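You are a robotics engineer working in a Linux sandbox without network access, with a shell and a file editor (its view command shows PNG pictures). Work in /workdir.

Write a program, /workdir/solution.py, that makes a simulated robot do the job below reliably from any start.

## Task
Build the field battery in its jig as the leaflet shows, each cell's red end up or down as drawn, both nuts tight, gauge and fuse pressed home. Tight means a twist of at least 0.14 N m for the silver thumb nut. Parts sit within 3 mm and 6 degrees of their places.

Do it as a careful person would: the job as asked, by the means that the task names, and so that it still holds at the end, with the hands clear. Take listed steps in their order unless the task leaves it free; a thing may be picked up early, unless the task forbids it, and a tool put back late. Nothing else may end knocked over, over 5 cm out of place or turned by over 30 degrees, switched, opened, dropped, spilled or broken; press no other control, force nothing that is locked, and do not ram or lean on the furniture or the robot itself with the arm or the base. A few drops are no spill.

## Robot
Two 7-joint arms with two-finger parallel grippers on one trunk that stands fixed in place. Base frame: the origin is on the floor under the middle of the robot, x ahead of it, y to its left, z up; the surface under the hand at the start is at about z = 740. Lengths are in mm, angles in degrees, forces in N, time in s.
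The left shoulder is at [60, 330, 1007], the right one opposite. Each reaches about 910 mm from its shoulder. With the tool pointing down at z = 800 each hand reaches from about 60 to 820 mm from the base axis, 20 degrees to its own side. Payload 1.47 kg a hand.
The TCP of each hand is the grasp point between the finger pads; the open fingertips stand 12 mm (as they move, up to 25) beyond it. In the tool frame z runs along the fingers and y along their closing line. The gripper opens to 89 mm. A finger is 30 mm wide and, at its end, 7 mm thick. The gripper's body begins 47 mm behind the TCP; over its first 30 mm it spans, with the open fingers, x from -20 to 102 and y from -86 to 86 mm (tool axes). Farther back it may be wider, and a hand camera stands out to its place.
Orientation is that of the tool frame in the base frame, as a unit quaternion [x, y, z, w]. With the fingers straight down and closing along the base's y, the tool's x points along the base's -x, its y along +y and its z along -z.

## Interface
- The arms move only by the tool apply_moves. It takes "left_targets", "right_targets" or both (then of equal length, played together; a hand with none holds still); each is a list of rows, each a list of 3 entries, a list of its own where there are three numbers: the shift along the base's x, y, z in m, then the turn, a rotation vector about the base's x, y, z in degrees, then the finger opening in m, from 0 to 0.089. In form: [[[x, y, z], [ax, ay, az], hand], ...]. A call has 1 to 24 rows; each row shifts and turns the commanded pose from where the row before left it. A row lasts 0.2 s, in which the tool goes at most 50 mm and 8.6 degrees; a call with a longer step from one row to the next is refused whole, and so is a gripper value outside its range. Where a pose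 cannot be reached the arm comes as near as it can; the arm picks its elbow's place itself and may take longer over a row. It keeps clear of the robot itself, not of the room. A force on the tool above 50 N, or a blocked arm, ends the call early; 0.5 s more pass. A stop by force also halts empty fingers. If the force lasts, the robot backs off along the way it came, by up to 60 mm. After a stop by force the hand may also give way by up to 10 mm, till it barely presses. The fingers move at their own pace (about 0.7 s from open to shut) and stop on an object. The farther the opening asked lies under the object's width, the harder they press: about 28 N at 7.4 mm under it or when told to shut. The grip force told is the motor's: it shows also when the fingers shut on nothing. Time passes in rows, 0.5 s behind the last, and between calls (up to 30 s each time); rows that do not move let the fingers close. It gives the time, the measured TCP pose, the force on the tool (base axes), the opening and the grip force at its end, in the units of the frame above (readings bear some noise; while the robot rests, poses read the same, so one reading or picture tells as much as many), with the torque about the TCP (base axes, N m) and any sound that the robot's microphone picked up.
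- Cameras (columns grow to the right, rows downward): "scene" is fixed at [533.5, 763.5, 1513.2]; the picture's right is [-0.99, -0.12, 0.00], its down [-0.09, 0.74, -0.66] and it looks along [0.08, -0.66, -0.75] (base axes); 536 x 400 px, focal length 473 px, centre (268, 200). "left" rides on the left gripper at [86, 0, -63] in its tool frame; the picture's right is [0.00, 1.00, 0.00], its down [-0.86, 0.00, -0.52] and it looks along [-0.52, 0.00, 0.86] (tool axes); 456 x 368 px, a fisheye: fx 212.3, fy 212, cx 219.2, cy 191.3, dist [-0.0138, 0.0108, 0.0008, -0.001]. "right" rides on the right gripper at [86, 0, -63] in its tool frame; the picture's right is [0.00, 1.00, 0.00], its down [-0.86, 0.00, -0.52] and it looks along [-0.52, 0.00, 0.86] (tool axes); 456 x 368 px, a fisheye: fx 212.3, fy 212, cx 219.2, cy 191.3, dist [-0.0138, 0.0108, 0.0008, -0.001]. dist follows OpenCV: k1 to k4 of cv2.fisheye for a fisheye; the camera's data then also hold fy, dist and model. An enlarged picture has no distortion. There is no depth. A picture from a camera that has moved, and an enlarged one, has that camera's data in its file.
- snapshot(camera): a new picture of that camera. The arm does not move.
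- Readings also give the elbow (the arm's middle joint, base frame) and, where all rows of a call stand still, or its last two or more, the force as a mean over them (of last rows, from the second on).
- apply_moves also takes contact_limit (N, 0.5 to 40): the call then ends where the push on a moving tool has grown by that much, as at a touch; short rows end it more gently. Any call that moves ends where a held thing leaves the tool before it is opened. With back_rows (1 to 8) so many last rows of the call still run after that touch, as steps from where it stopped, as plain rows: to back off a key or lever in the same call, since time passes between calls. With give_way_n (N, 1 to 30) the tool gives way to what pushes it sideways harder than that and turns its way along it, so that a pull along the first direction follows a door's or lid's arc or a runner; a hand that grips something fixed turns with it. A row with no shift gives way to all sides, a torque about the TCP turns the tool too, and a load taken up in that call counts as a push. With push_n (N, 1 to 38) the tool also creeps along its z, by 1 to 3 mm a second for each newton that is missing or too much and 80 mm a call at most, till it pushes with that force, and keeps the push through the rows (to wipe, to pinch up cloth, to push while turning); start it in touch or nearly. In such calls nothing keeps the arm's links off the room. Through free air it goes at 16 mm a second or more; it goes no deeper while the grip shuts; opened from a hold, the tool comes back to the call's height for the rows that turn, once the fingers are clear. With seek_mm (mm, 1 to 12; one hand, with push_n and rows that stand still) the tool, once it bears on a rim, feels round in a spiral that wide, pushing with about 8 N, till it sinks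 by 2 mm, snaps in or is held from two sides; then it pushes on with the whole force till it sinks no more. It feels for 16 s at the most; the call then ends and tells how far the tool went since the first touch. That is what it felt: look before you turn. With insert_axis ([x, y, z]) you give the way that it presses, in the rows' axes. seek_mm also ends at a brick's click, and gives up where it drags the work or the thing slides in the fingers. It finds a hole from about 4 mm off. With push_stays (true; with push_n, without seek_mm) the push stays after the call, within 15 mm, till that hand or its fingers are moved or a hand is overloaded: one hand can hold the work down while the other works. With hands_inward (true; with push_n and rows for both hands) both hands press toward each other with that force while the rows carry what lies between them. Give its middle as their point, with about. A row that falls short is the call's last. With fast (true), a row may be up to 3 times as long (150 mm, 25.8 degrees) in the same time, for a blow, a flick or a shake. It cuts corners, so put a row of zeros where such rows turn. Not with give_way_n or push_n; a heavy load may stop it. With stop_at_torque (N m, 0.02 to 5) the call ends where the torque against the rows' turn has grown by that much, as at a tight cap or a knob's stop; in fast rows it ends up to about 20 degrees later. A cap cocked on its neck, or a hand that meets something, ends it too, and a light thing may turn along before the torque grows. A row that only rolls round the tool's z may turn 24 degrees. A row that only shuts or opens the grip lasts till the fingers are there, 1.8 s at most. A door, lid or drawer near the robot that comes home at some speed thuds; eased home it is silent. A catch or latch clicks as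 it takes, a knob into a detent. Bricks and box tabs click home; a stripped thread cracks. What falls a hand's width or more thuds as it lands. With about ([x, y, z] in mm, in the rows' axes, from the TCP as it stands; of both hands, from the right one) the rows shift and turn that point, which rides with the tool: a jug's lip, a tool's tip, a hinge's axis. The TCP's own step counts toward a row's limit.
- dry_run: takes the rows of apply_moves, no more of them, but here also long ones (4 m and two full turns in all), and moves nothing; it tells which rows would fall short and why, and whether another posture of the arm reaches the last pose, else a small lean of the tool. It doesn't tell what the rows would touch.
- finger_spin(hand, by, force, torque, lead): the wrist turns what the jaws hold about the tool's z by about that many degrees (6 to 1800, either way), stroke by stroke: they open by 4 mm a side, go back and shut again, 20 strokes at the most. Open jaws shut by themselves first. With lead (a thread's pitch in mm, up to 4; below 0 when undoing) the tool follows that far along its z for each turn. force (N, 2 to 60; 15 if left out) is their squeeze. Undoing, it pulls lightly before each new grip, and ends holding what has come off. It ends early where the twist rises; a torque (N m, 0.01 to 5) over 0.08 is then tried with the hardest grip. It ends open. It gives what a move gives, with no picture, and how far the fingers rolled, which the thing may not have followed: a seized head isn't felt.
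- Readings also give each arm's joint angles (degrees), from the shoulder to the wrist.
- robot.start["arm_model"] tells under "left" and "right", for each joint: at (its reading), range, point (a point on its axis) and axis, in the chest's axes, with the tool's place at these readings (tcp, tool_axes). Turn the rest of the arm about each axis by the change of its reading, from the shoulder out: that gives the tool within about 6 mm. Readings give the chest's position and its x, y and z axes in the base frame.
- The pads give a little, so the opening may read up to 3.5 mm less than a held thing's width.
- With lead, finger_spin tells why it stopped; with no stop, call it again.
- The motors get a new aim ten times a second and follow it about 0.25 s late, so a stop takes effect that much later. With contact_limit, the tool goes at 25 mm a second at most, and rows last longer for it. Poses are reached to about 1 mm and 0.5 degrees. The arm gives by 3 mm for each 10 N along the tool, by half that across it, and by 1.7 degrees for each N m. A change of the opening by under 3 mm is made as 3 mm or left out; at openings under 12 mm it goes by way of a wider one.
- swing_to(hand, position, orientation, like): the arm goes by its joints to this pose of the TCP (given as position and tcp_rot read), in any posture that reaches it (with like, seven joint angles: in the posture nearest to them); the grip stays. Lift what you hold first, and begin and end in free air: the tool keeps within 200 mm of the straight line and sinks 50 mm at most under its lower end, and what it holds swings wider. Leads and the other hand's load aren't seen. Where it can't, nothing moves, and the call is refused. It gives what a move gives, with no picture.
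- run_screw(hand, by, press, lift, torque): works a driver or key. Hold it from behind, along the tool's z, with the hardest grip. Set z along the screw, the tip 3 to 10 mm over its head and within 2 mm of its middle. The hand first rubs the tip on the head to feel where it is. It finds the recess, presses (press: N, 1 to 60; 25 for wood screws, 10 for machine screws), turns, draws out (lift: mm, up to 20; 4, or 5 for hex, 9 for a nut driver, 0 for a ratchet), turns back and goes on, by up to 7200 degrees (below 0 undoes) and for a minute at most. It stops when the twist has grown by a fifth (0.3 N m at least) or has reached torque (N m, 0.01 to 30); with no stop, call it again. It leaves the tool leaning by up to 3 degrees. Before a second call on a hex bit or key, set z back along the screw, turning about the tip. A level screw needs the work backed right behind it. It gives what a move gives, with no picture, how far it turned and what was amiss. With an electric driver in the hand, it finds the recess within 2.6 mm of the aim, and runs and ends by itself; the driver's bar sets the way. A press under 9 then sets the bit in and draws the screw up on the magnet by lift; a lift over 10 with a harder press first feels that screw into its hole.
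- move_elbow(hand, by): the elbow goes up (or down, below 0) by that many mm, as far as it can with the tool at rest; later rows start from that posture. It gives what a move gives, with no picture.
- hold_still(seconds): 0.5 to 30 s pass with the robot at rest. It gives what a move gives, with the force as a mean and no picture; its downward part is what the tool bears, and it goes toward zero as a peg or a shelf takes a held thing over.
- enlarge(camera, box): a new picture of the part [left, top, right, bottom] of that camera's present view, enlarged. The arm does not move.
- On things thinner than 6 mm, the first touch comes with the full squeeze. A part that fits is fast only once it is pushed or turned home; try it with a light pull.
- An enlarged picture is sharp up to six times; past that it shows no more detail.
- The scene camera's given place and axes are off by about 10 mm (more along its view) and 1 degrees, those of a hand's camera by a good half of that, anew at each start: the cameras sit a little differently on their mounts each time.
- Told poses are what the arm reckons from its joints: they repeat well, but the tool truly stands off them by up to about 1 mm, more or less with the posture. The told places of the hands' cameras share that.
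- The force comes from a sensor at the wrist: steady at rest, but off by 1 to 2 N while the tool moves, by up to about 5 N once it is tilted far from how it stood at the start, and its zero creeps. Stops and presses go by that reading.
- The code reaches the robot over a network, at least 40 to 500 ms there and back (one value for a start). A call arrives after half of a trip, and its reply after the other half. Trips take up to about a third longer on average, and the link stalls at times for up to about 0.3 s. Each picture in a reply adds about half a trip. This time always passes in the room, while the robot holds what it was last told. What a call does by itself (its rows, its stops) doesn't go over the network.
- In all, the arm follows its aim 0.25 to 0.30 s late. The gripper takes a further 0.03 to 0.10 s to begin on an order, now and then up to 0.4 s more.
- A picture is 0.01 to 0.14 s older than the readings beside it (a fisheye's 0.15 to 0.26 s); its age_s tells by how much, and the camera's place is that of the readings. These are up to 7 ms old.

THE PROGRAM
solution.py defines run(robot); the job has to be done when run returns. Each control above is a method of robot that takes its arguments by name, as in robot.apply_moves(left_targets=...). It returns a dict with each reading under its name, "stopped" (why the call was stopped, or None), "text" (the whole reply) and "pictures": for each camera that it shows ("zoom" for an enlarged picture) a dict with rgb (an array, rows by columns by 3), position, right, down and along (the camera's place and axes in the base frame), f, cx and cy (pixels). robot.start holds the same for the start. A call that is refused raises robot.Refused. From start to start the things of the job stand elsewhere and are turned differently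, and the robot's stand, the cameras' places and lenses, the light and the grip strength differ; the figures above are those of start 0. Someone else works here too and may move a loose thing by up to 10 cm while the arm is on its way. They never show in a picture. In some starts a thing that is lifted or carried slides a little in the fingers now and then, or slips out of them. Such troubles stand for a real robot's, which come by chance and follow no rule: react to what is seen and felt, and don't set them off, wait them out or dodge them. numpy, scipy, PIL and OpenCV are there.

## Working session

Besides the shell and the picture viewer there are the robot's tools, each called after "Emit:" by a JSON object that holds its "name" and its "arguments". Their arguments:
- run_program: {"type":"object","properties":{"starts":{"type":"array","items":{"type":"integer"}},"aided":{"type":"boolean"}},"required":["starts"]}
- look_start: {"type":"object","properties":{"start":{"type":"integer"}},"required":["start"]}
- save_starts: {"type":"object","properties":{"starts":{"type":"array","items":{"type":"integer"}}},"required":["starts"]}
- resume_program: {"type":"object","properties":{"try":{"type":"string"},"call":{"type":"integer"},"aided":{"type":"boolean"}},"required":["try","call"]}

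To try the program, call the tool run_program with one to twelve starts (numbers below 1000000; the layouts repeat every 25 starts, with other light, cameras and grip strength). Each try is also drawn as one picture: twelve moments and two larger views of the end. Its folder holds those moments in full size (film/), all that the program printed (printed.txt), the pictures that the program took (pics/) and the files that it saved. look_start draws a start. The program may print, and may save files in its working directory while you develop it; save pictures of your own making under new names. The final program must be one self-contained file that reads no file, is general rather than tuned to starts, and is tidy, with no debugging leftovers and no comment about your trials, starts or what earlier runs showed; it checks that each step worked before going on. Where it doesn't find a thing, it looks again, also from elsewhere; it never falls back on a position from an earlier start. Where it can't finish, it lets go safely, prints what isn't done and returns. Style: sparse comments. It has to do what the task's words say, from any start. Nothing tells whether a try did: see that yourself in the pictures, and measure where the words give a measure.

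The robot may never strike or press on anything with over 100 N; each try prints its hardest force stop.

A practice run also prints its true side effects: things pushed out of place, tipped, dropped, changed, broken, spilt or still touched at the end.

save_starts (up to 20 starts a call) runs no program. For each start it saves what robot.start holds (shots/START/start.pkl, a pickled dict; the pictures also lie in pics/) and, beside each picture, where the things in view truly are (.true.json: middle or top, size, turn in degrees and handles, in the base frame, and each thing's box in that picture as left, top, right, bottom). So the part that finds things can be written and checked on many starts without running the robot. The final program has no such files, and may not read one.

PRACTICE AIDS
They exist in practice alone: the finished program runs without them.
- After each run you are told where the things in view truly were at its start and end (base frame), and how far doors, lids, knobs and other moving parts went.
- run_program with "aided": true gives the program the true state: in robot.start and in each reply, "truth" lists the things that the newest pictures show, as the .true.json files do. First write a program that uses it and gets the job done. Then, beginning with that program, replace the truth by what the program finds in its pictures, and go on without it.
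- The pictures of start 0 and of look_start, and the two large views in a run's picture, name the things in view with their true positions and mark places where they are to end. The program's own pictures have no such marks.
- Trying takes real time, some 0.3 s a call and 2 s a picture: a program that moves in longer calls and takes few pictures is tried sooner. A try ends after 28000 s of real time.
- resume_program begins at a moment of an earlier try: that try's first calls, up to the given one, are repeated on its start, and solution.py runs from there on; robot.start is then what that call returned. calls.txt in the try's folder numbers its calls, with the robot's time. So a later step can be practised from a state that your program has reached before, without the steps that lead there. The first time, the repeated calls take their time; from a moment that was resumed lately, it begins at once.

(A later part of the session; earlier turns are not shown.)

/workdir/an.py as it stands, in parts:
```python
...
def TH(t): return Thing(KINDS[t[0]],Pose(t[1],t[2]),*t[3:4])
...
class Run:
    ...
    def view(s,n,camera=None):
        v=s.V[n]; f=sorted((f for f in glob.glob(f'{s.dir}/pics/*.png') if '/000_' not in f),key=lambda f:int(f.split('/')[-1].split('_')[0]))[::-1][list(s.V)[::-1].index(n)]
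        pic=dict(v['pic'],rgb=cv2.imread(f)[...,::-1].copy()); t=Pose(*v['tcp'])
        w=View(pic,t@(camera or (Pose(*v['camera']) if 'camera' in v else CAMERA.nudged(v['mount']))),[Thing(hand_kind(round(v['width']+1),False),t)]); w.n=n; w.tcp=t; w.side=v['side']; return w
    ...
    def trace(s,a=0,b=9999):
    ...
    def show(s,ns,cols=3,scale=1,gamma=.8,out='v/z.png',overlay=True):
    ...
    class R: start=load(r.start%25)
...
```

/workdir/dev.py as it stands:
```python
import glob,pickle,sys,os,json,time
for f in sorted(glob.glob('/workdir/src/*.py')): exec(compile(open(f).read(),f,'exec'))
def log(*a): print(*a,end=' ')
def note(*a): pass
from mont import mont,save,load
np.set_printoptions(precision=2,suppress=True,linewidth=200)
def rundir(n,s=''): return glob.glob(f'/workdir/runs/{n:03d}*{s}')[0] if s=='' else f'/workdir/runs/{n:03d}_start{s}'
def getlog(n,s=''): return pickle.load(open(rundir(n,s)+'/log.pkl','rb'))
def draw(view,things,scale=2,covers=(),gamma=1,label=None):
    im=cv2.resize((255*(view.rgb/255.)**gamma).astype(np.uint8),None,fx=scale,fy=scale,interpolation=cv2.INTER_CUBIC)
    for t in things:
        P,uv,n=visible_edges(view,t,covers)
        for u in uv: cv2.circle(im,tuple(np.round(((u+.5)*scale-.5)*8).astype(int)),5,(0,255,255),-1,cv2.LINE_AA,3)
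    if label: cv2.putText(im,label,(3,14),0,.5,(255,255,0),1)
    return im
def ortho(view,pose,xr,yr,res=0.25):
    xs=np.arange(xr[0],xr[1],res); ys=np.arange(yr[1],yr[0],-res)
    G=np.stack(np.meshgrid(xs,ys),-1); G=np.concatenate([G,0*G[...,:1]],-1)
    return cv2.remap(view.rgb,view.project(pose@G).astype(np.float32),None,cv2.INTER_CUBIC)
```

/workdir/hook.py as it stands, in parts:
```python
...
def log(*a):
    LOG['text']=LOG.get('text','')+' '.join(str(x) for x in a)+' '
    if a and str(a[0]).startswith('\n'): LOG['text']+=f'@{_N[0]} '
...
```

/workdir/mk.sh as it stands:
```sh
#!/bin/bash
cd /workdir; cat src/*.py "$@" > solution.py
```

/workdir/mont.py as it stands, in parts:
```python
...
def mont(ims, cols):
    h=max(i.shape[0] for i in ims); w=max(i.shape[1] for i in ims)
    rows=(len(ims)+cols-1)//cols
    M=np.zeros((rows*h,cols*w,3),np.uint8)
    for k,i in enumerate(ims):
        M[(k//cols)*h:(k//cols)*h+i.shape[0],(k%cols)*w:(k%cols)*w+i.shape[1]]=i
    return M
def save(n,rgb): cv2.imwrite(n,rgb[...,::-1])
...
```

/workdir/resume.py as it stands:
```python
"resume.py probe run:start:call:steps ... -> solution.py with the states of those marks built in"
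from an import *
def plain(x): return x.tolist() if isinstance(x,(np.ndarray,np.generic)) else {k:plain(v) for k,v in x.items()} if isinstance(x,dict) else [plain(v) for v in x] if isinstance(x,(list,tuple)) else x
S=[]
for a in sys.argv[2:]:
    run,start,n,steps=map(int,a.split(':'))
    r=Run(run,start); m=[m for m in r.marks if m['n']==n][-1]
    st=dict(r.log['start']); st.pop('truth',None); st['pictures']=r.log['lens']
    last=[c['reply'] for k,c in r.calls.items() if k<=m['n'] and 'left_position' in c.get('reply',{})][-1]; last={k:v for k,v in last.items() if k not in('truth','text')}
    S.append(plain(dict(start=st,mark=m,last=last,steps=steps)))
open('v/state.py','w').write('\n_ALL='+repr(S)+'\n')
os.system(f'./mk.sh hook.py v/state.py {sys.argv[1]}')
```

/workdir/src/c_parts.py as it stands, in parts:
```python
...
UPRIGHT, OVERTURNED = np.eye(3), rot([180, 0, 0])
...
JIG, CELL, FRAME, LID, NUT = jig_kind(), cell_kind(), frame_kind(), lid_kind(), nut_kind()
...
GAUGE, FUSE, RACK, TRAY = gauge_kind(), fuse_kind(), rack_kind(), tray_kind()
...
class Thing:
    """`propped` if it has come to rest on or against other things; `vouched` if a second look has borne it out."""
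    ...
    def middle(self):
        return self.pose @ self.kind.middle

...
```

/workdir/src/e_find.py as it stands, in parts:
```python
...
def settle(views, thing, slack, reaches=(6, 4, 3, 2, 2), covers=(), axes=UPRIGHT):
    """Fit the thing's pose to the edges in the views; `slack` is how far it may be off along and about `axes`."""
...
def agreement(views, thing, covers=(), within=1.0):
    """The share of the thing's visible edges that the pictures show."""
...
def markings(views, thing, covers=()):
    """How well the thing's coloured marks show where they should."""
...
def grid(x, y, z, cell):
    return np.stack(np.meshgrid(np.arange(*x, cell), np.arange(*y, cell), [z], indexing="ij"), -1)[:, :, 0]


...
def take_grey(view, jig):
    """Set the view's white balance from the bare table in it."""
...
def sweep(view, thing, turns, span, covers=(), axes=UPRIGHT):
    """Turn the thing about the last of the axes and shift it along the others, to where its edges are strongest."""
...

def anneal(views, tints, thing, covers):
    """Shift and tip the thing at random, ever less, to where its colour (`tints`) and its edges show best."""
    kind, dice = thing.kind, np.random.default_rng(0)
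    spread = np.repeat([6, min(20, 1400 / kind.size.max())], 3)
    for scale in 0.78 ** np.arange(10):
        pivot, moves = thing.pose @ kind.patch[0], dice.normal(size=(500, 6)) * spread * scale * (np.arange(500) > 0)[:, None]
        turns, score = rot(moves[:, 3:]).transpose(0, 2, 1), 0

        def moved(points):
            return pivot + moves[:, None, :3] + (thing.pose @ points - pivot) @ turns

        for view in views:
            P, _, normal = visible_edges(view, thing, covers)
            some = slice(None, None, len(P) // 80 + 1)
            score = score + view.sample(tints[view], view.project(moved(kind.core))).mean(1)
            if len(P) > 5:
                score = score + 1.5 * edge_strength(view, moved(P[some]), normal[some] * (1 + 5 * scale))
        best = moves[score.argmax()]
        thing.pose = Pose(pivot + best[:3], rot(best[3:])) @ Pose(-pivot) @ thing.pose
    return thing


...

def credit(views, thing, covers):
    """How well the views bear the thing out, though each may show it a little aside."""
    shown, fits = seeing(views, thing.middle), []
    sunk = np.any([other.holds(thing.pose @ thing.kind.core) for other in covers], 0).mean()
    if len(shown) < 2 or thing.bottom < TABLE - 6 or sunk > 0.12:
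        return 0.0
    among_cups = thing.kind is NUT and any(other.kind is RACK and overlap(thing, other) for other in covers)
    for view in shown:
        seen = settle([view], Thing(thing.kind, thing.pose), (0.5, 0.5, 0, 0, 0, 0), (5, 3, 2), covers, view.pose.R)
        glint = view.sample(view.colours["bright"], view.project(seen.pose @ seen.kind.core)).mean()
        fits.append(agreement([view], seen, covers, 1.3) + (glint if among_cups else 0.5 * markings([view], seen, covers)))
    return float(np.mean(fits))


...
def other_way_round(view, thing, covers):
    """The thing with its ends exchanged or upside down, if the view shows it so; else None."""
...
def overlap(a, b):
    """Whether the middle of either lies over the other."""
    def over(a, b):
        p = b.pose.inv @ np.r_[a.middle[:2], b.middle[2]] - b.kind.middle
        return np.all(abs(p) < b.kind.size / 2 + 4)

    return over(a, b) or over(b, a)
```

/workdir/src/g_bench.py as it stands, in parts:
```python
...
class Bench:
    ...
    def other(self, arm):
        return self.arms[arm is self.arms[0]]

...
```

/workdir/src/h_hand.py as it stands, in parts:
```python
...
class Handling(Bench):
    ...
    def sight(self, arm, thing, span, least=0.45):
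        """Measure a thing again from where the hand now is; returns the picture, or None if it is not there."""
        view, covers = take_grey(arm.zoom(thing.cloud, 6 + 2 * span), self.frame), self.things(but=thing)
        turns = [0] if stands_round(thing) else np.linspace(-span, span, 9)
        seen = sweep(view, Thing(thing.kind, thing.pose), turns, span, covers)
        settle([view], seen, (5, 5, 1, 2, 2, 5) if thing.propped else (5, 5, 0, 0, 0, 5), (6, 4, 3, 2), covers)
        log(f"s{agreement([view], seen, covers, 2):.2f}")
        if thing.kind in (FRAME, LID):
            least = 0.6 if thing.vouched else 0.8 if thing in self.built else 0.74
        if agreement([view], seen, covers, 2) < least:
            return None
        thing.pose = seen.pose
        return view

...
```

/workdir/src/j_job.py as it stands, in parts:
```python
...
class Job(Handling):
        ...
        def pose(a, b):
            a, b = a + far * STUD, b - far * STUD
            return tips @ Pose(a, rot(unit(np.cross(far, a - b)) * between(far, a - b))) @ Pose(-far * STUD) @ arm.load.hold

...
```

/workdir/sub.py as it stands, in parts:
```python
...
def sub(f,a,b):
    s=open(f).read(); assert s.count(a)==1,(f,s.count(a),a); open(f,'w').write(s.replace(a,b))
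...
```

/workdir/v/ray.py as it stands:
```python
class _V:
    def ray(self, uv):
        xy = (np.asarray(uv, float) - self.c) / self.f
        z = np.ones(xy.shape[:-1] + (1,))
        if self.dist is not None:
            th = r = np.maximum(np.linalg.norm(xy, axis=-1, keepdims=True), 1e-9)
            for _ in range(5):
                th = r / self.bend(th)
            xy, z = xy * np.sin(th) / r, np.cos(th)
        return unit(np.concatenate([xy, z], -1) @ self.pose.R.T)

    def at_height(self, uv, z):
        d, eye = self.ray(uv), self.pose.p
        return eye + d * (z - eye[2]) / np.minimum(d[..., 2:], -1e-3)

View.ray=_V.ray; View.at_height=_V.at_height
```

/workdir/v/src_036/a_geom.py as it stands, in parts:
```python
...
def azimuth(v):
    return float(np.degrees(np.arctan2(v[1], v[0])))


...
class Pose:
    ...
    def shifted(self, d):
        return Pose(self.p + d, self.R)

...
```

View /workdir/v/z.png

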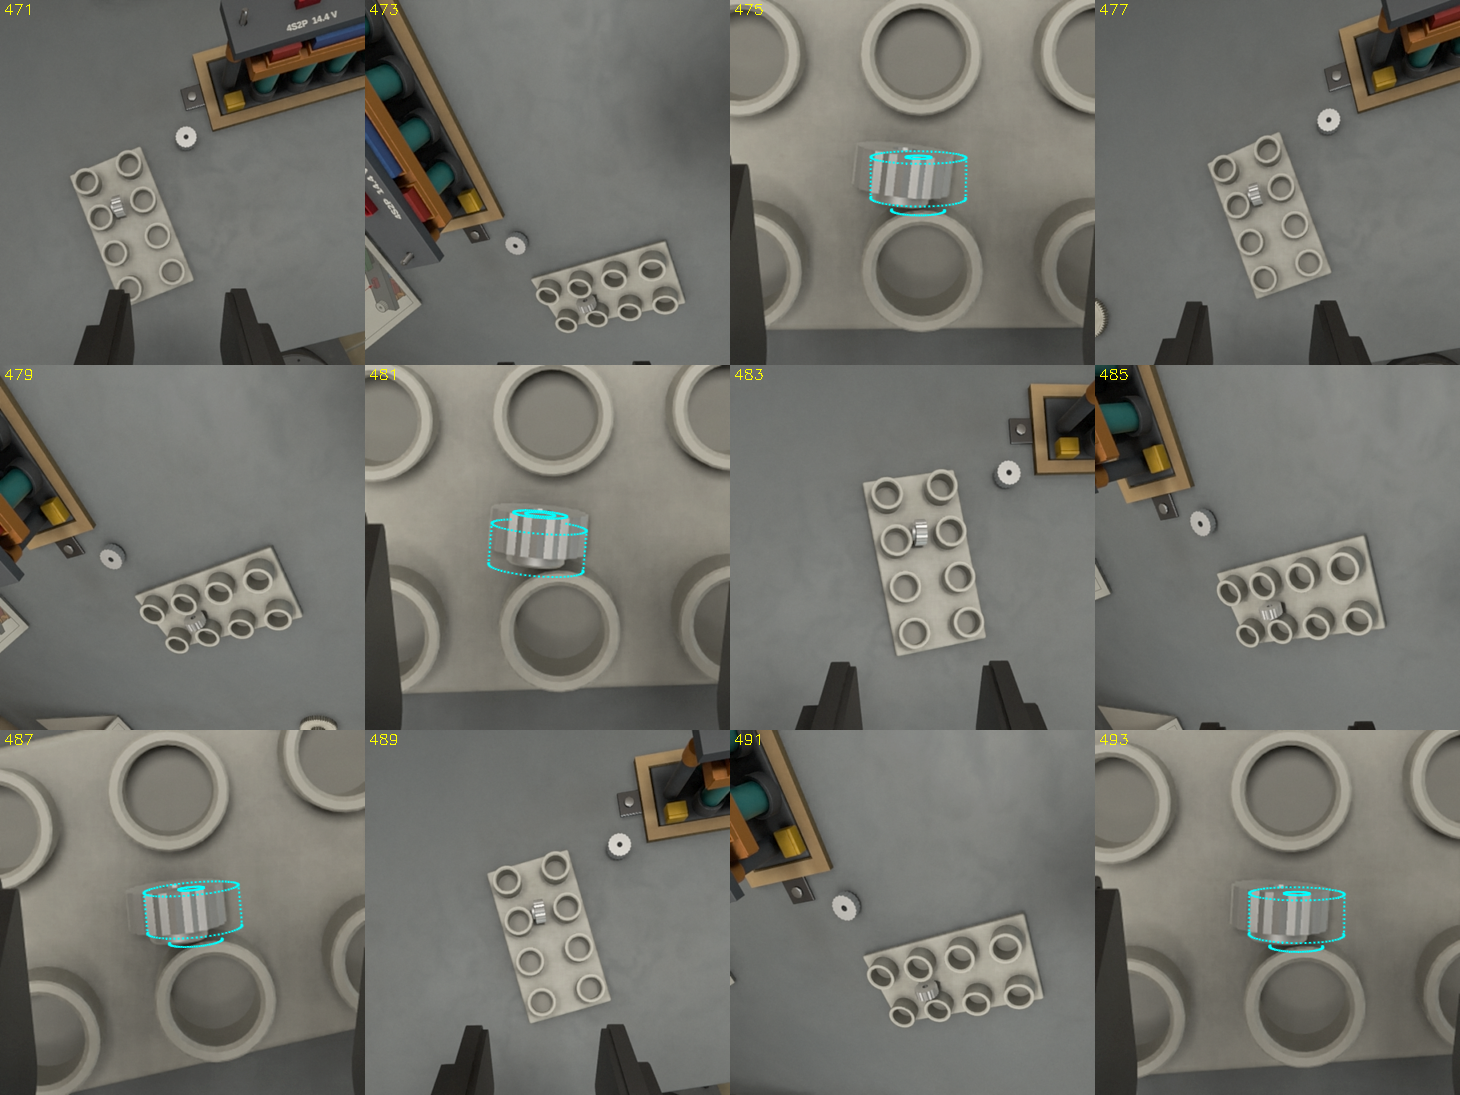

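```bash
cd /workdir; cat > t65.py <<'E'
from an import *
r=Run(37,106); st=r.marks[0]['state']; things=[TH(t) for k in('fixed','loose','built') for t in st[k]]
ims=[]
for n in (475,481,487,493,499,535,541):
    v=r.view(n); f=[f for f in r.fits if n in f['views']][0]
    a=[a for a in r.log['astray'] if a['views'][0]<n and a['found']][-1]; t=TH(a['found']) if n!=535 else TH(f['before'])
    base=np.log(v.rgb.astype(np.float32)+25)
    res=[]
    for gain,sig,lum in((8,1.5,0),(8,1.5,.3),(12,2,.3),(5,1.2,.5)):
        tint=cv2.GaussianBlur(base[...,2]-base[...,1],(0,0),sig)
        v.tone=np.dstack([gain*tint,lum*cv2.GaussianBlur(base[...,1],(0,0),.7)])
        s=sweep(v,Thing(NUT,t.pose),np.linspace(-14,14,9),7,things); settle([v],s,(5,5,0,0,0,5),(6,4,3,2),things)
        o=other_way_round(v,s,things)
        res.append(f"{agreement([v],s,things,2):.2f} {s.middle[:2].round(1)} {azimuth(s.pose.R[:,2]):.0f} {o is not None}")
        if lum==.3 and gain==8:
            ims.append(draw(v,[s],.8,things)); g=np.clip((tint-np.median(tint))*2500+60,0,255).astype(np.uint8); ims.append(cv2.resize(np.dstack([g]*3),None,fx=.8,fy=.8))
    print('\n',n,round(azimuth(t.pose.R[:,2])),res)
save('v/z.png',mont(ims,4))
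E
python t65.py
```

```text
r0.24 r-0.02 r0.03 r0.00 
 475 -96 ['0.51 [614.4 124.6] -103 False', '0.33 [611.  126.8] -106 False', '0.36 [611.  126.6] -105 False', '0.38 [610.9 126.5] -104 False']
r-0.24 r-0.32 r-0.34 r-0.42 
 481 83 ['0.31 [614.6 125.5] 78 True', '0.37 [614.5 125.5] 78 True', '0.39 [614.6 125.6] 78 True', '0.39 [614.5 125.6] 78 True']
r0.23 r0.06 r0.06 r0.04 
 487 -108 ['0.49 [614.5 124.5] -103 False', '0.36 [611.2 126.2] -104 False', '0.38 [611.2 126.2] -104 False', '0.35 [611.2 126.2] -103 False']
r0.24 r-0.00 r-0.02 r0.03 
 493 -99 ['0.50 [614.5 124.5] -102 False', '0.35 [611.2 127.1] -103 False', '0.34 [611.2 127.1] -103 False', '0.34 [611.1 127.1] -103 False']
r-0.18 r-0.30 r-0.32 r-0.37 
 499 83 ['0.27 [610.6 126. ] 71 True', '0.33 [610.6 126. ] 71 True', '0.34 [610.5 126. ] 71 True', '0.39 [614.6 125.5] 78 True']
r-0.01 r0.03 r0.01 r0.03 
 535 -98 ['0.27 [611.2 126.5] -104 False', '0.34 [611.2 126.5] -104 False', '0.34 [611.2 126.5] -104 False', '0.35 [614.5 125.8] -97 False']
r-0.01 r0.01 r0.01 r0.00 
 541 -99 ['0.27 [611.  126.4] -104 False', '0.33 [610.9 126.4] -104 False', '0.33 [610.9 126.4] -104 False', '0.36 [610.9 126.4] -103 False']
```

View /workdir/v/z.png

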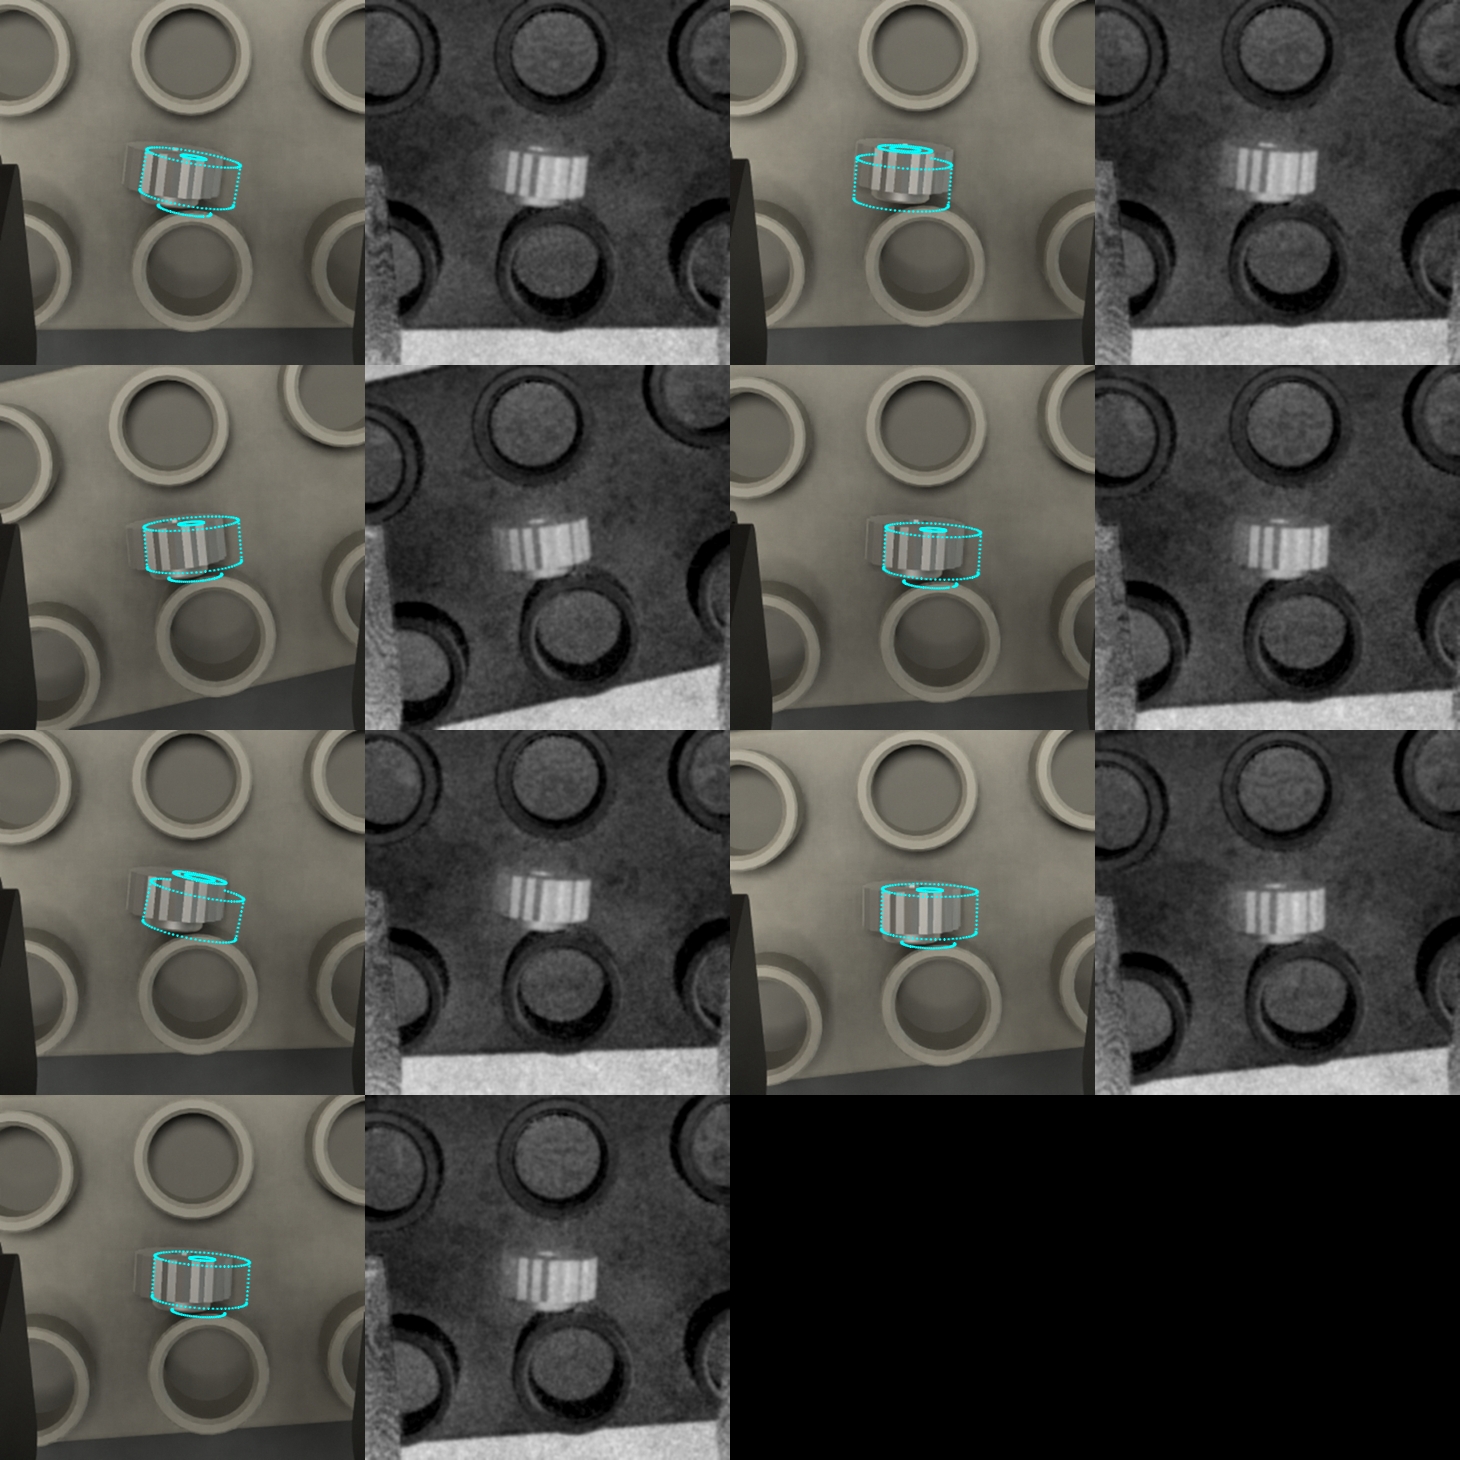

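```bash
cd /workdir; cat > t65.py <<'E'
from an import *
r=Run(37,106); st=r.marks[0]['state']; things=[TH(t) for k in('fixed','loose','built') for t in st[k]]
ims=[]
for n in (475,481,487,493,499,535,541):
    v=r.view(n); f=[f for f in r.fits if n in f['views']][0]
    a=[a for a in r.log['astray'] if a['views'][0]<n and a['found']][-1]; t=TH(a['found']) if n!=535 else TH(f['before'])
    t0=time.time()
    s=sweep(v,Thing(NUT,t.pose),np.linspace(-7,7,9),7,things)
    flip=Pose(NUT.middle,OVERTURNED)@Pose(-NUT.middle)
    across=np.cross(s.pose.R[:,2],Z)
    fits=[settle([v],Thing(NUT,(s.pose@turn).shifted(d*across)),(5,5,0,0,0,5),(8,6,4,3,2),things) for turn in (Pose(),flip) for d in range(-5,6)]
    fits.sort(key=lambda f:-agreement([v],f,things,2))
    print(n,round(time.time()-t0,1),[f"{agreement([v],s,things,2):.2f} {s.middle[:2].round(1)} {azimuth(s.pose.R[:,2]):.0f}" for s in fits[:6]])
    ims.append(draw(v,fits[:1],.8,things))
save('v/z.png',mont(ims,4))
E
python t65.py
```

```text
475 0.7 ['0.56 [614.7 125.9] -103', '0.55 [614.6 125.9] -103', '0.53 [613.6 126. ] -100', '0.51 [614.6 125.6] 78', '0.50 [614.6 125.6] 78', '0.45 [611.2 126.8] -97']
481 0.7 ['0.58 [614.6 125.7] -103', '0.57 [614.7 125.8] -104', '0.54 [613.7 126. ] -101', '0.52 [613.9 126. ] -102', '0.52 [614.6 125.6] 77', '0.48 [618.6 124.6] 75']
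487 0.6 ['0.58 [614.8 125.3] -110', '0.57 [614.9 125.3] -110', '0.55 [614.1 125.5] -110', '0.50 [612.2 126. ] -106', '0.47 [614.6 125.5] 78', '0.45 [611.2 126.3] -103']
493 0.6 ['0.54 [614.8 125.8] -103', '0.53 [613.7 126. ] -100', '0.52 [614.8 125.8] -103', '0.51 [614.7 125.5] 78', '0.50 [614.7 125.6] 78', '0.48 [611.  126.5] -100']
499 0.6 ['0.65 [614.7 125.5] -96', '0.57 [614.7 126. ] -102', '0.53 [614.1 126.1] -100', '0.53 [614.7 126.1] -101', '0.51 [616.1 125.3] -99', '0.50 [614.7 125.6] 78']
535 0.6 ['0.54 [614.9 126.1] -102', '0.53 [613.9 126.2] -101', '0.51 [615. 126.] -103', '0.50 [614.9 125.7] 78', '0.47 [611.5 127. ] -97', '0.46 [611.5 127. ] -97']
541 0.6 ['0.45 [611.9 115.7] -101', '0.44 [611.9 115.7] -101', '0.42 [613.3 115.4] -103', '0.41 [613.3 115.4] -103', '0.37 [614.6 115. ] -104', '0.36 [612.6 116. ] 79']
```

View /workdir/v/z.png

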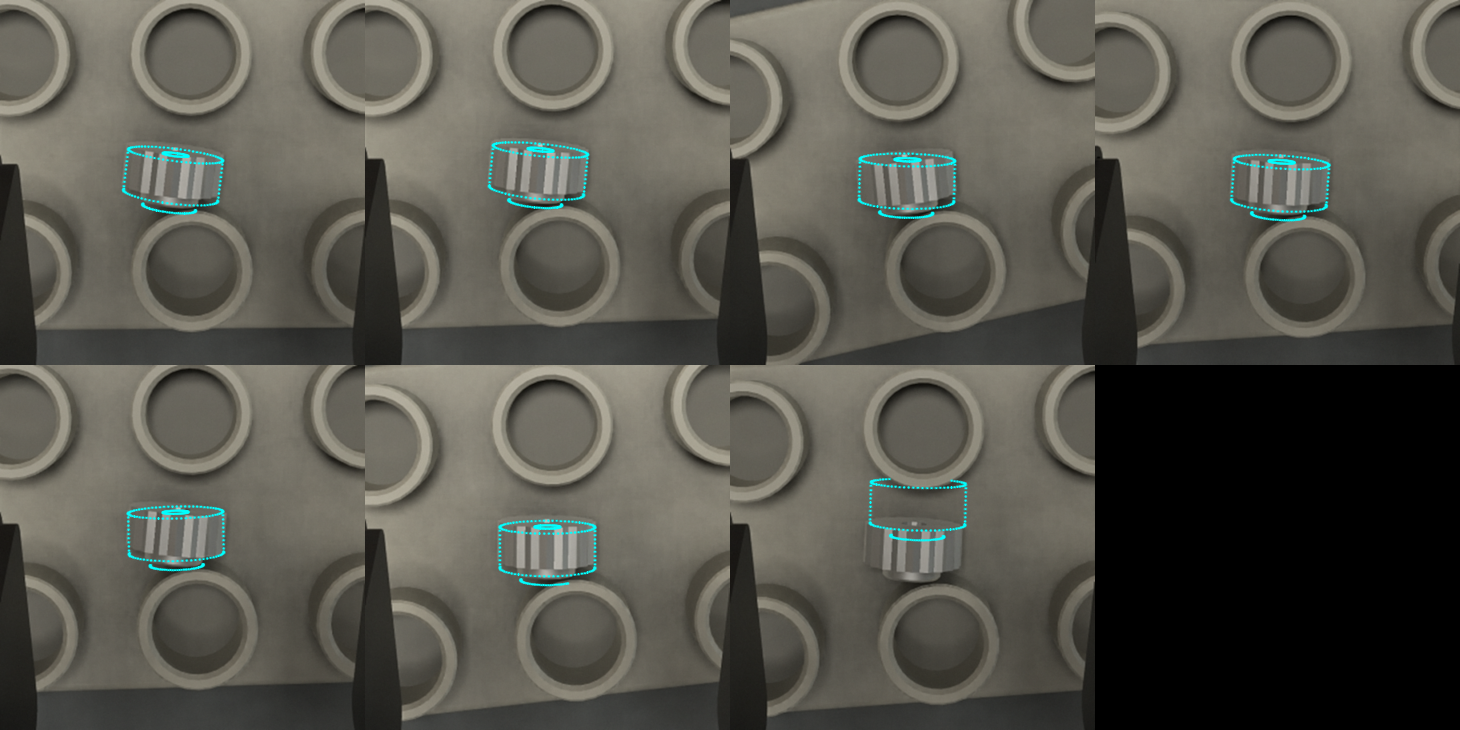

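```bash
cd /workdir; cat > e13.py <<'E'
from sub import *
sub(E,'''    among_cups = thing.kind is NUT and any(other.kind is RACK and overlap(thing, other) for other in covers)
''','')
sub(E,'''        fits.append(agreement([view], seen, covers, 1.3) + (glint if among_cups else 0.5 * markings([view], seen, covers)))
''','''        looks = glint if among_cups(thing, covers) else 0.5 * markings([view], seen, covers)
        fits.append(agreement([view], seen, covers, 1.3) + looks)
''')
sub(E,'''def credit(views, thing, covers):''','''def among_cups(thing, others):
    """Whether it is a nut on the rack, which it mirrors, so that its edges are faint."""
    return thing.kind is NUT and any(other.kind is RACK and overlap(thing, other) for other in others)


def credit(views, thing, covers):''')
sub(E,'''def anneal(views''','''def best_nearby(view, thing, span, covers):
    """The best of many fits begun round the thing, for one that shows false edges, as a nut's knurl does."""
    shifts = grid((-span, span + 0.01), (-span, span + 0.01), 0, span / 3).reshape(-1, 3)
    fits = [settle([view], Thing(thing.kind, thing.pose.shifted(s)), (5, 5, 0, 0, 0, 5), (8, 6, 4, 3, 2), covers) for s in shifts]
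    return max(fits, key=lambda fit: agreement([view], fit, covers, 2))


def anneal(views''')
sub(H,'''        log(f"s{agreement([view], seen, covers, 2):.2f}")
''','''        if among_cups(thing, covers):
            seen, least = best_nearby(view, thing, min(span, 4.5), covers), 0.7 * least
        log(f"s{agreement([view], seen, covers, 2):.2f}")
''')
E
python e13.py; cat > t65.py <<'E'
from an import *
r=Run(37,106); st=r.marks[0]['state']; things=[TH(t) for k in('fixed','loose','built') for t in st[k]]
for n in (475,481,487,493,499,535,541):
    v=take_grey(r.view(n),Pose(*st['frame'])); f=[f for f in r.fits if n in f['views']][0]
    a=[a for a in r.log['astray'] if a['views'][0]<n and a['found']][-1]; t=TH(a['found']) if n!=535 else TH(f['before'])
    t0=time.time(); s=best_nearby(v,t,4.5,things); o=other_way_round(v,s,things)
    print(n,round(time.time()-t0,1),t.middle.round(1),round(azimuth(t.pose.R[:,2])),f"{agreement([v],s,things,2):.2f} {s.middle[:2].round(1)} {azimuth(s.pose.R[:,2]):.0f}",o and (o.middle.round(1),round(azimuth(o.pose.R[:,2]))))
E
python t65.py; grep -n "def let_go" -B2 -A12 src/d_arm.py;  grep -n "def check_grip" -A14 src/d_arm.py
```

```text
r0.45 475 1.3 [612.3 125.9 756.7] -96 0.91 [614.5 124.7] -103 None
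r-0.41 481 1.3 [611.6 126.1 756.7] 83 0.55 [614.2 124. ] 77 (array([614.5, 124.7, 756.7]), -103)
r0.49 487 1.3 [612.6 124.7 756.7] -108 0.91 [614.6 124.5] -103 None
r0.48 493 1.3 [614.1 123.9 756.7] -99 0.91 [614.6 124.6] -103 None
r0.10 499 1.3 [612.7 126.2 756.7] 83 0.54 [614.5 124.8] 89 None
r0.48 535 1.3 [611.6 127.2 756.7] -98 0.91 [614.8 124.8] -103 None
r0.52 541 1.3 [613.6 123.5 756.7] -99 0.90 [614.5 124.6] -103 None
218-        return bool(held)
219-
220:    def let_go(self, opening):
221-        self.load = None
222-        self.grip(opening)
223-
224-    def swing_way(self, posture):
225-        """The tool's poses as the joints go straight to this posture."""
226-        return [self.forward(q)[0] for q in np.linspace(self.joints, posture, 25)]
227-
228-    def swing(self, pose, posture, stride=150):
229-        stages = np.linspace(self.joints, posture, int(abs(posture - self.joints).max() / stride) + 2)[1:-1]
230-        for goal, q in [(self.forward(q)[0], q) for q in stages] + [(pose, posture)]:
231-            self.link.call("swing_to", hand=self.side, position=goal.p.tolist(),
232-                           orientation=Rotation.from_matrix(goal.R).as_quat().tolist(), like=q.tolist())
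174:    def check_grip(self):
175-        if self.load:
176-            part, before = self.carried(), self.load.last_held
177-            self.load.last_held = part.middle
178-            if self.width < self.load.width - 3:
179-                self.load = None
180-                raise Astray(part, "slipped out of the fingers", before)
181-
182-    def move(self, *path, step=45.0, rest=0, **options):
183-        return self.play(self.rows(path, step) + self.still(rest), **options)
184-
185-    def at(self, pose, within=3.0):
186-        return norm(self.pose.p - pose.p) < within and norm(rotvec(self.pose.R @ pose.R.T)) < within
187-
188-    def grip(self, opening):
```

```bash
cd /workdir; python resume.py probe2.py 36:106:465:2; python -c "import ast;ast.parse(open('solution.py').read())"
```

```text
(no output)
```

Emit:
{"name": "resume_program", "arguments": {"try": "036_start106", "call": 465}}

```text
start 106: the program ran to its end; ended at 1109 s after 135 calls; force stops 0; side effects: none; picture: runs/038_start106/film.png
truly, at the start (base frame, mm): lithium cell middle [460.0, 159.0, 772.0], turned -73.0 degrees; lithium cell middle [732.0, 152.0, 772.0], turned -79.0 degrees; lithium cell middle [613.0, 146.0, 778.0], turned -96.0 degrees; lithium cell middle [781.0, 92.0, 772.0], turned 46.0 degrees; lithium cell middle [562.0, 168.0, 778.0], turned 14.0 degrees; lithium cell middle [599.0, 250.0, 772.0], turned -145.0 degrees; lithium cell middle [780.0, 136.0, 772.0], turned 14.0 degrees; lithium cell middle [648.0, 94.0, 778.0], turned -96.0 degrees; orange frame middle [531.0, -89.0, 749.0], turned -100.0 degrees; red contact block middle [409.0, -269.0, 747.0], turned 106.0 degrees; blue contact block middle [494.0, -288.0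, 747.0], turned -79.0 degrees; black contact block middle [489.0, -375.0, 747.0], turned 171.0 degrees; pack lid middle [447.0, -74.0, 749.0], turned -103.0 degrees; silver thumb nut middle [516.0, 202.0, 746.0], turned 64.0 degrees; silver thumb nut middle [646.0, 28.0, 746.0], turned -50.0 degrees; pack fuse middle [376.0, -117.0, 743.0], turned 178.0 degrees
truly, at the end (base frame, mm): lithium cell middle [684.0, -72.0, 780.0], turned -43.0 degrees; lithium cell middle [653.0, -65.0, 780.0], turned -79.0 degrees; lithium cell middle [645.0, -100.0, 780.0], turned -95.0 degrees; lithium cell middle [629.0, -170.0, 780.0], turned 171.0 degrees; lithium cell middle [668.0, -142.0, 780.0], turned -1.0 degrees; lithium cell middle [637.0, -136.0, 780.0], turned -145.0 degrees; lithium cell middle [660.0, -178.0, 780.0], turned -99.0 degrees; lithium cell middle [676.0, -107.0, 780.0], turned -51.0 degrees; orange frame middle [657.0, -121.0, 809.0], turned -103.0 degrees; red contact block middle [668.0, -68.0, 820.0], turned 77.0 degrees; blue contact block middle [657.0, -121.0, 820.0], turned 77.0 degrees; black contact block middle [645.0, -173.0, 820.0], turned -103.0 degrees; pack lid middle [656.0, -122.0, 836.0], turned -103.0 degrees; silver thumb nut middle [637.0, -205.0, 847.0], turned -87.0 degrees; silver thumb nut middle [675.0, -37.0, 848.0], turned 25.0 degrees; pack fuse middle [376.0, -117.0, 743.0], turned 178.0 degrees
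resumed 465 15
DONE
astray [0. 0. 0.] (True, [-41.0, -10.0, 81.0]) 
search @473 nut1.36 
pick nut left 3.4 tilt 15 @502 s0.93 r0.30 s0.73 s0.69 s0.72 m0.91 a0.91 m0.91 a0.88 in -4.1 end -0.3 s0.73 
TROUBLE there is no way to bring a nut to its place @528 
search @528 nut1.89 
pick nut right 12.4 tilt 60 @555 s0.89 r0.06 s0.94 s0.80 s0.92 put down m0.95 end -0.3 
pick nut right 1.9 tilt 0 @575 s0.96 r0.25 s0.69 s0.67 s0.72 m0.91 a0.89 m0.94 a0.94 in -4.5 end -0.7 s0.71
```

```bash
cd /workdir; cat > t58.py <<'E'
from an import *
r=Run(38,106)
print([(m['tag'],m['n']) for m in r.marks], list(r.V))
for m in r.marks: print(m['tag'],m['n'],[(t[0],np.round(TH(t).middle).tolist(),round(TH(t).pose.R[2,2],2)) for t in m['state']['loose']])
r.trace(465,475)
Run(37,106).trace(465,475)
ns=list(r.V)
r.show(ns[:6]+[n for n in ns if 555<n<580][:6],4,.8)
E
python t58.py
```

```text
[('survey', 465), ('step15', 528), ('trouble', 528), ('step16', 600)] [471, 473, 475, 477, 479, 481, 483, 485, 490, 492, 494, 496, 498, 502, 507, 509, 511, 516, 520, 522, 528, 530, 532, 534, 536, 538, 540, 545, 547, 549, 551, 553, 555, 557, 559, 561, 566, 570, 577, 579, 581, 586, 592, 594, 600]
survey 465 [('gauge', [703.0, -354.0, 749.0], np.float64(1.0)), ('fuse', [377.0, -118.0, 743.0], np.float64(0.0)), ('nut', [647.0, 26.0, 746.0], np.float64(1.0))]
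step15 528 [('gauge', [703.0, -354.0, 749.0], np.float64(1.0)), ('fuse', [377.0, -118.0, 743.0], np.float64(0.0)), ('nut', [972.0, 305.0, 751.0], np.float64(0.0))]
trouble 528 [('gauge', [703.0, -354.0, 749.0], np.float64(1.0)), ('fuse', [377.0, -118.0, 743.0], np.float64(0.0))]
step16 600 [('gauge', [703.0, -354.0, 749.0], np.float64(1.0)), ('fuse', [377.0, -118.0, 743.0], np.float64(0.0))]
  -- survey
466 apply r 2 d=0.0,0.0,58.4 w=0 g=9  > 673.8,-39.5,955.6 F=1.0,0.5,-0.3 M=-0.08,0.16,0.00 w=22.0 g=28.4 
467 swing r 0 d=0.0,0.0,0.0 w=0 g=0  > 260.8,-629.9,1119.9 F=0.8,0.2,0.1 M=-0.04,0.12,0.00 w=22.0 g=28.3 
468 apply r 3 d=-0.8,-0.1,0.1 w=0 g=9  > 258.9,-630.0,1119.9 F=0.9,0.6,0.2 M=-0.09,0.13,0.00 w=22.0 g=27.6 
469 swing l 0 d=0.0,0.0,0.0 w=0 g=0  > 503.3,103.4,981.8 F=-0.7,0.6,1.0 M=-0.04,-0.04,-0.01 w=34.1 g=0.1 
470 apply l 3 d=-0.1,0.0,-0.3 w=0 g=34  > 503.3,103.4,981.0 F=-1.0,0.6,0.6 M=-0.04,-0.11,-0.01 w=34.1 g=0.1 
471 enlarge
472 apply l 16 d=-7.3,-114.2,22.4 w=98 g=34  > 495.3,-11.2,1004.2 F=-0.8,-0.6,0.7 M=0.10,-0.08,0.01 w=34.1 g=0.1 
473 enlarge
474 apply l 15 d=-68.7,131.5,-17.3 w=89 g=34  > 426.9,120.6,986.4 F=-1.1,0.1,1.0 M=0.02,-0.08,0.02 w=34.1 g=0.1 
475 enlarge
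  -- survey
466 apply r 2 d=0.0,0.0,58.4 w=0 g=9  > 604.9,63.7,954.6 F=1.2,0.1,0.4 M=-0.03,0.18,0.02 w=8.4 g=0.1 
467 swing r 0 d=0.0,0.0,0.0 w=0 g=0  > 261.0,-630.0,1119.6 F=1.4,0.3,0.4 M=-0.05,0.20,0.00 w=8.4 g=0.1 
468 apply r 3 d=-1.0,0.0,0.4 w=0 g=9  > 258.9,-630.5,1120.9 F=1.0,0.2,0.6 M=-0.04,0.14,0.00 w=8.4 g=0.0 
469 swing l 0 d=0.0,0.0,0.0 w=0 g=0  > 502.7,103.3,981.6 F=-0.7,0.6,0.8 M=-0.04,-0.06,-0.02 w=34.1 g=0.0 
470 apply l 3 d=0.5,0.1,-0.1 w=0 g=34  > 503.7,103.5,981.4 F=-0.8,0.5,0.8 M=-0.02,-0.07,-0.01 w=34.1 g=0.1 
471 enlarge
472 apply l 16 d=-7.4,-114.2,22.3 w=98 g=34  > 495.9,-10.7,1003.0 F=-0.9,-0.7,0.7 M=0.09,-0.10,0.02 w=34.1 g=0.0 
473 enlarge
474 apply l 10 d=116.5,137.8,-106.0 w=51 g=37  > 612.2,127.3,897.1 F=0.4,0.8,-0.8 M=-0.13,0.02,0.03 w=37.2 g=0.2 
475 enlarge
```

View /workdir/v/z.png

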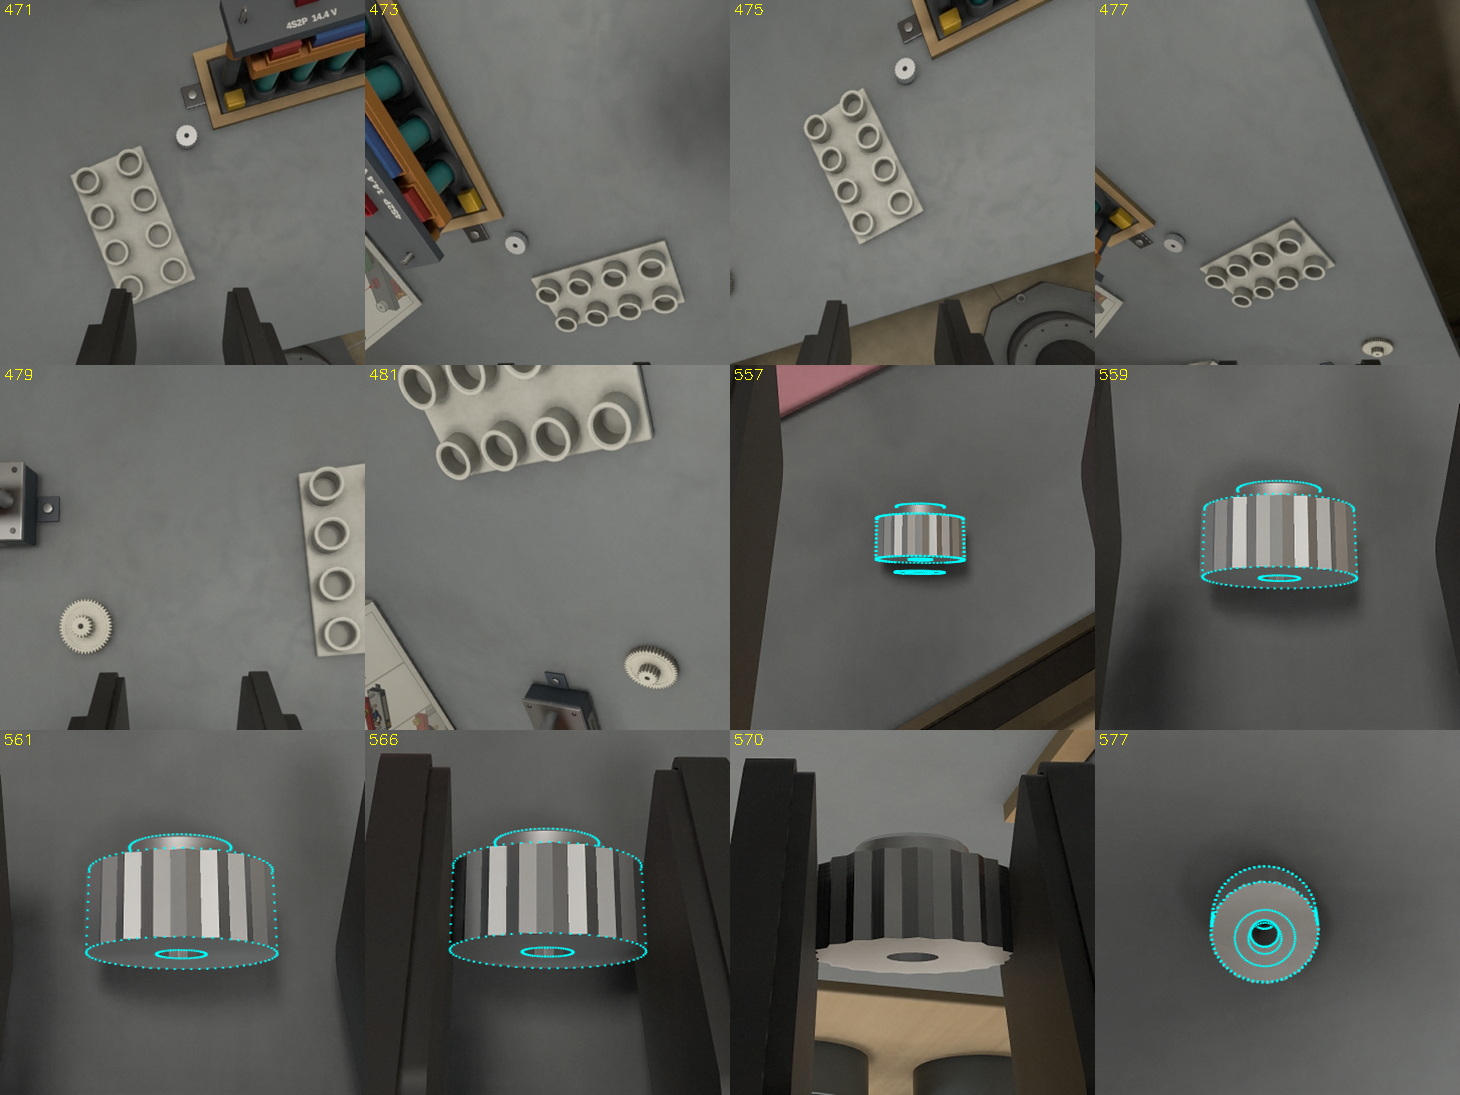

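```bash
cd /workdir; python resume.py probe2.py 36:106:484:1; python -c "import ast;ast.parse(open('solution.py').read())"
```

```text
(no output)
```

Emit:
{"name": "resume_program", "arguments": {"try": "036_start106", "call": 484}}

```text
start 106: the program ran to its end; ended at 1134 s after 99 calls; force stops 0; side effects: pack nut0 is still touched; picture: runs/039_start106/film.png
truly, at the start (base frame, mm): lithium cell middle [460.0, 159.0, 772.0], turned -73.0 degrees; lithium cell middle [732.0, 152.0, 772.0], turned -79.0 degrees; lithium cell middle [613.0, 146.0, 778.0], turned -96.0 degrees; lithium cell middle [781.0, 92.0, 772.0], turned 46.0 degrees; lithium cell middle [562.0, 168.0, 778.0], turned 14.0 degrees; lithium cell middle [599.0, 250.0, 772.0], turned -145.0 degrees; lithium cell middle [780.0, 136.0, 772.0], turned 14.0 degrees; lithium cell middle [648.0, 94.0, 778.0], turned -96.0 degrees; orange frame middle [531.0, -89.0, 749.0], turned -100.0 degrees; red contact block middle [409.0, -269.0, 747.0], turned 106.0 degrees; blue contact block middle [494.0, -288.0, 747.0], turned -79.0 degrees; black contact block middle [489.0, -375.0, 747.0], turned 171.0 degrees; pack lid middle [447.0, -74.0, 749.0], turned -103.0 degrees; silver thumb nut middle [516.0, 202.0, 746.0], turned 64.0 degrees; silver thumb nut middle [646.0, 28.0, 746.0], turned -50.0 degrees; pack fuse middle [376.0, -117.0, 743.0], turned 178.0 degrees
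truly, at the end (base frame, mm): lithium cell middle [684.0, -72.0, 780.0], turned -43.0 degrees; lithium cell middle [653.0, -65.0, 780.0], turned -79.0 degrees; lithium cell middle [645.0, -100.0, 780.0], turned -95.0 degrees; lithium cell middle [629.0, -170.0, 780.0], turned 171.0 degrees; lithium cell middle [638.0, -136.0, 780.0], turned -145.0 degrees; orange frame middle [657.0, -121.0, 809.0], turned -103.0 degrees; red contact block middle [668.0, -68.0, 820.0], turned 77.0 degrees; blue contact block middle [657.0, -120.0, 820.0], turned 77.0 degrees; black contact block middle [645.0, -173.0, 820.0], turned -103.0 degrees; pack lid middle [656.0, -122.0, 836.0], turned -102.0 degrees; silver thumb nut middle [261.0, -631.0, 1098.0], turned -50.0 degrees; silver thumb nut middle [675.0, -37.0, 848.0], turned 26.0 degrees; pack fuse middle [376.0, -117.0, 743.0], turned 178.0 degrees; charge gauge module middle [703.0, -351.0, 749.0], turned 100.0 degrees; pack base middle [656.0, -121.0, 794.0], turned -103.0 degrees; cell holder middle [590.0, 124.0, 751.0], turned -96.0 degrees
resumed 484 15
DONE
astray [] None 
search @493 nut1.42 
pick nut left 15.3 tilt 60 @520 s0.34 
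TROUBLE the nut is not as it was @525 astray [0.96 0.95 0.94] (True, [-199.0, 151.0, 26.0]) 
search @533 nut1.34 
pick nut left 3.4 tilt 15 @560 s0.94 r0.28 s0.73 s0.69 s0.76 m0.93 a0.90 m0.92 a0.91 in -3.9 end -0.1 s0.72
```

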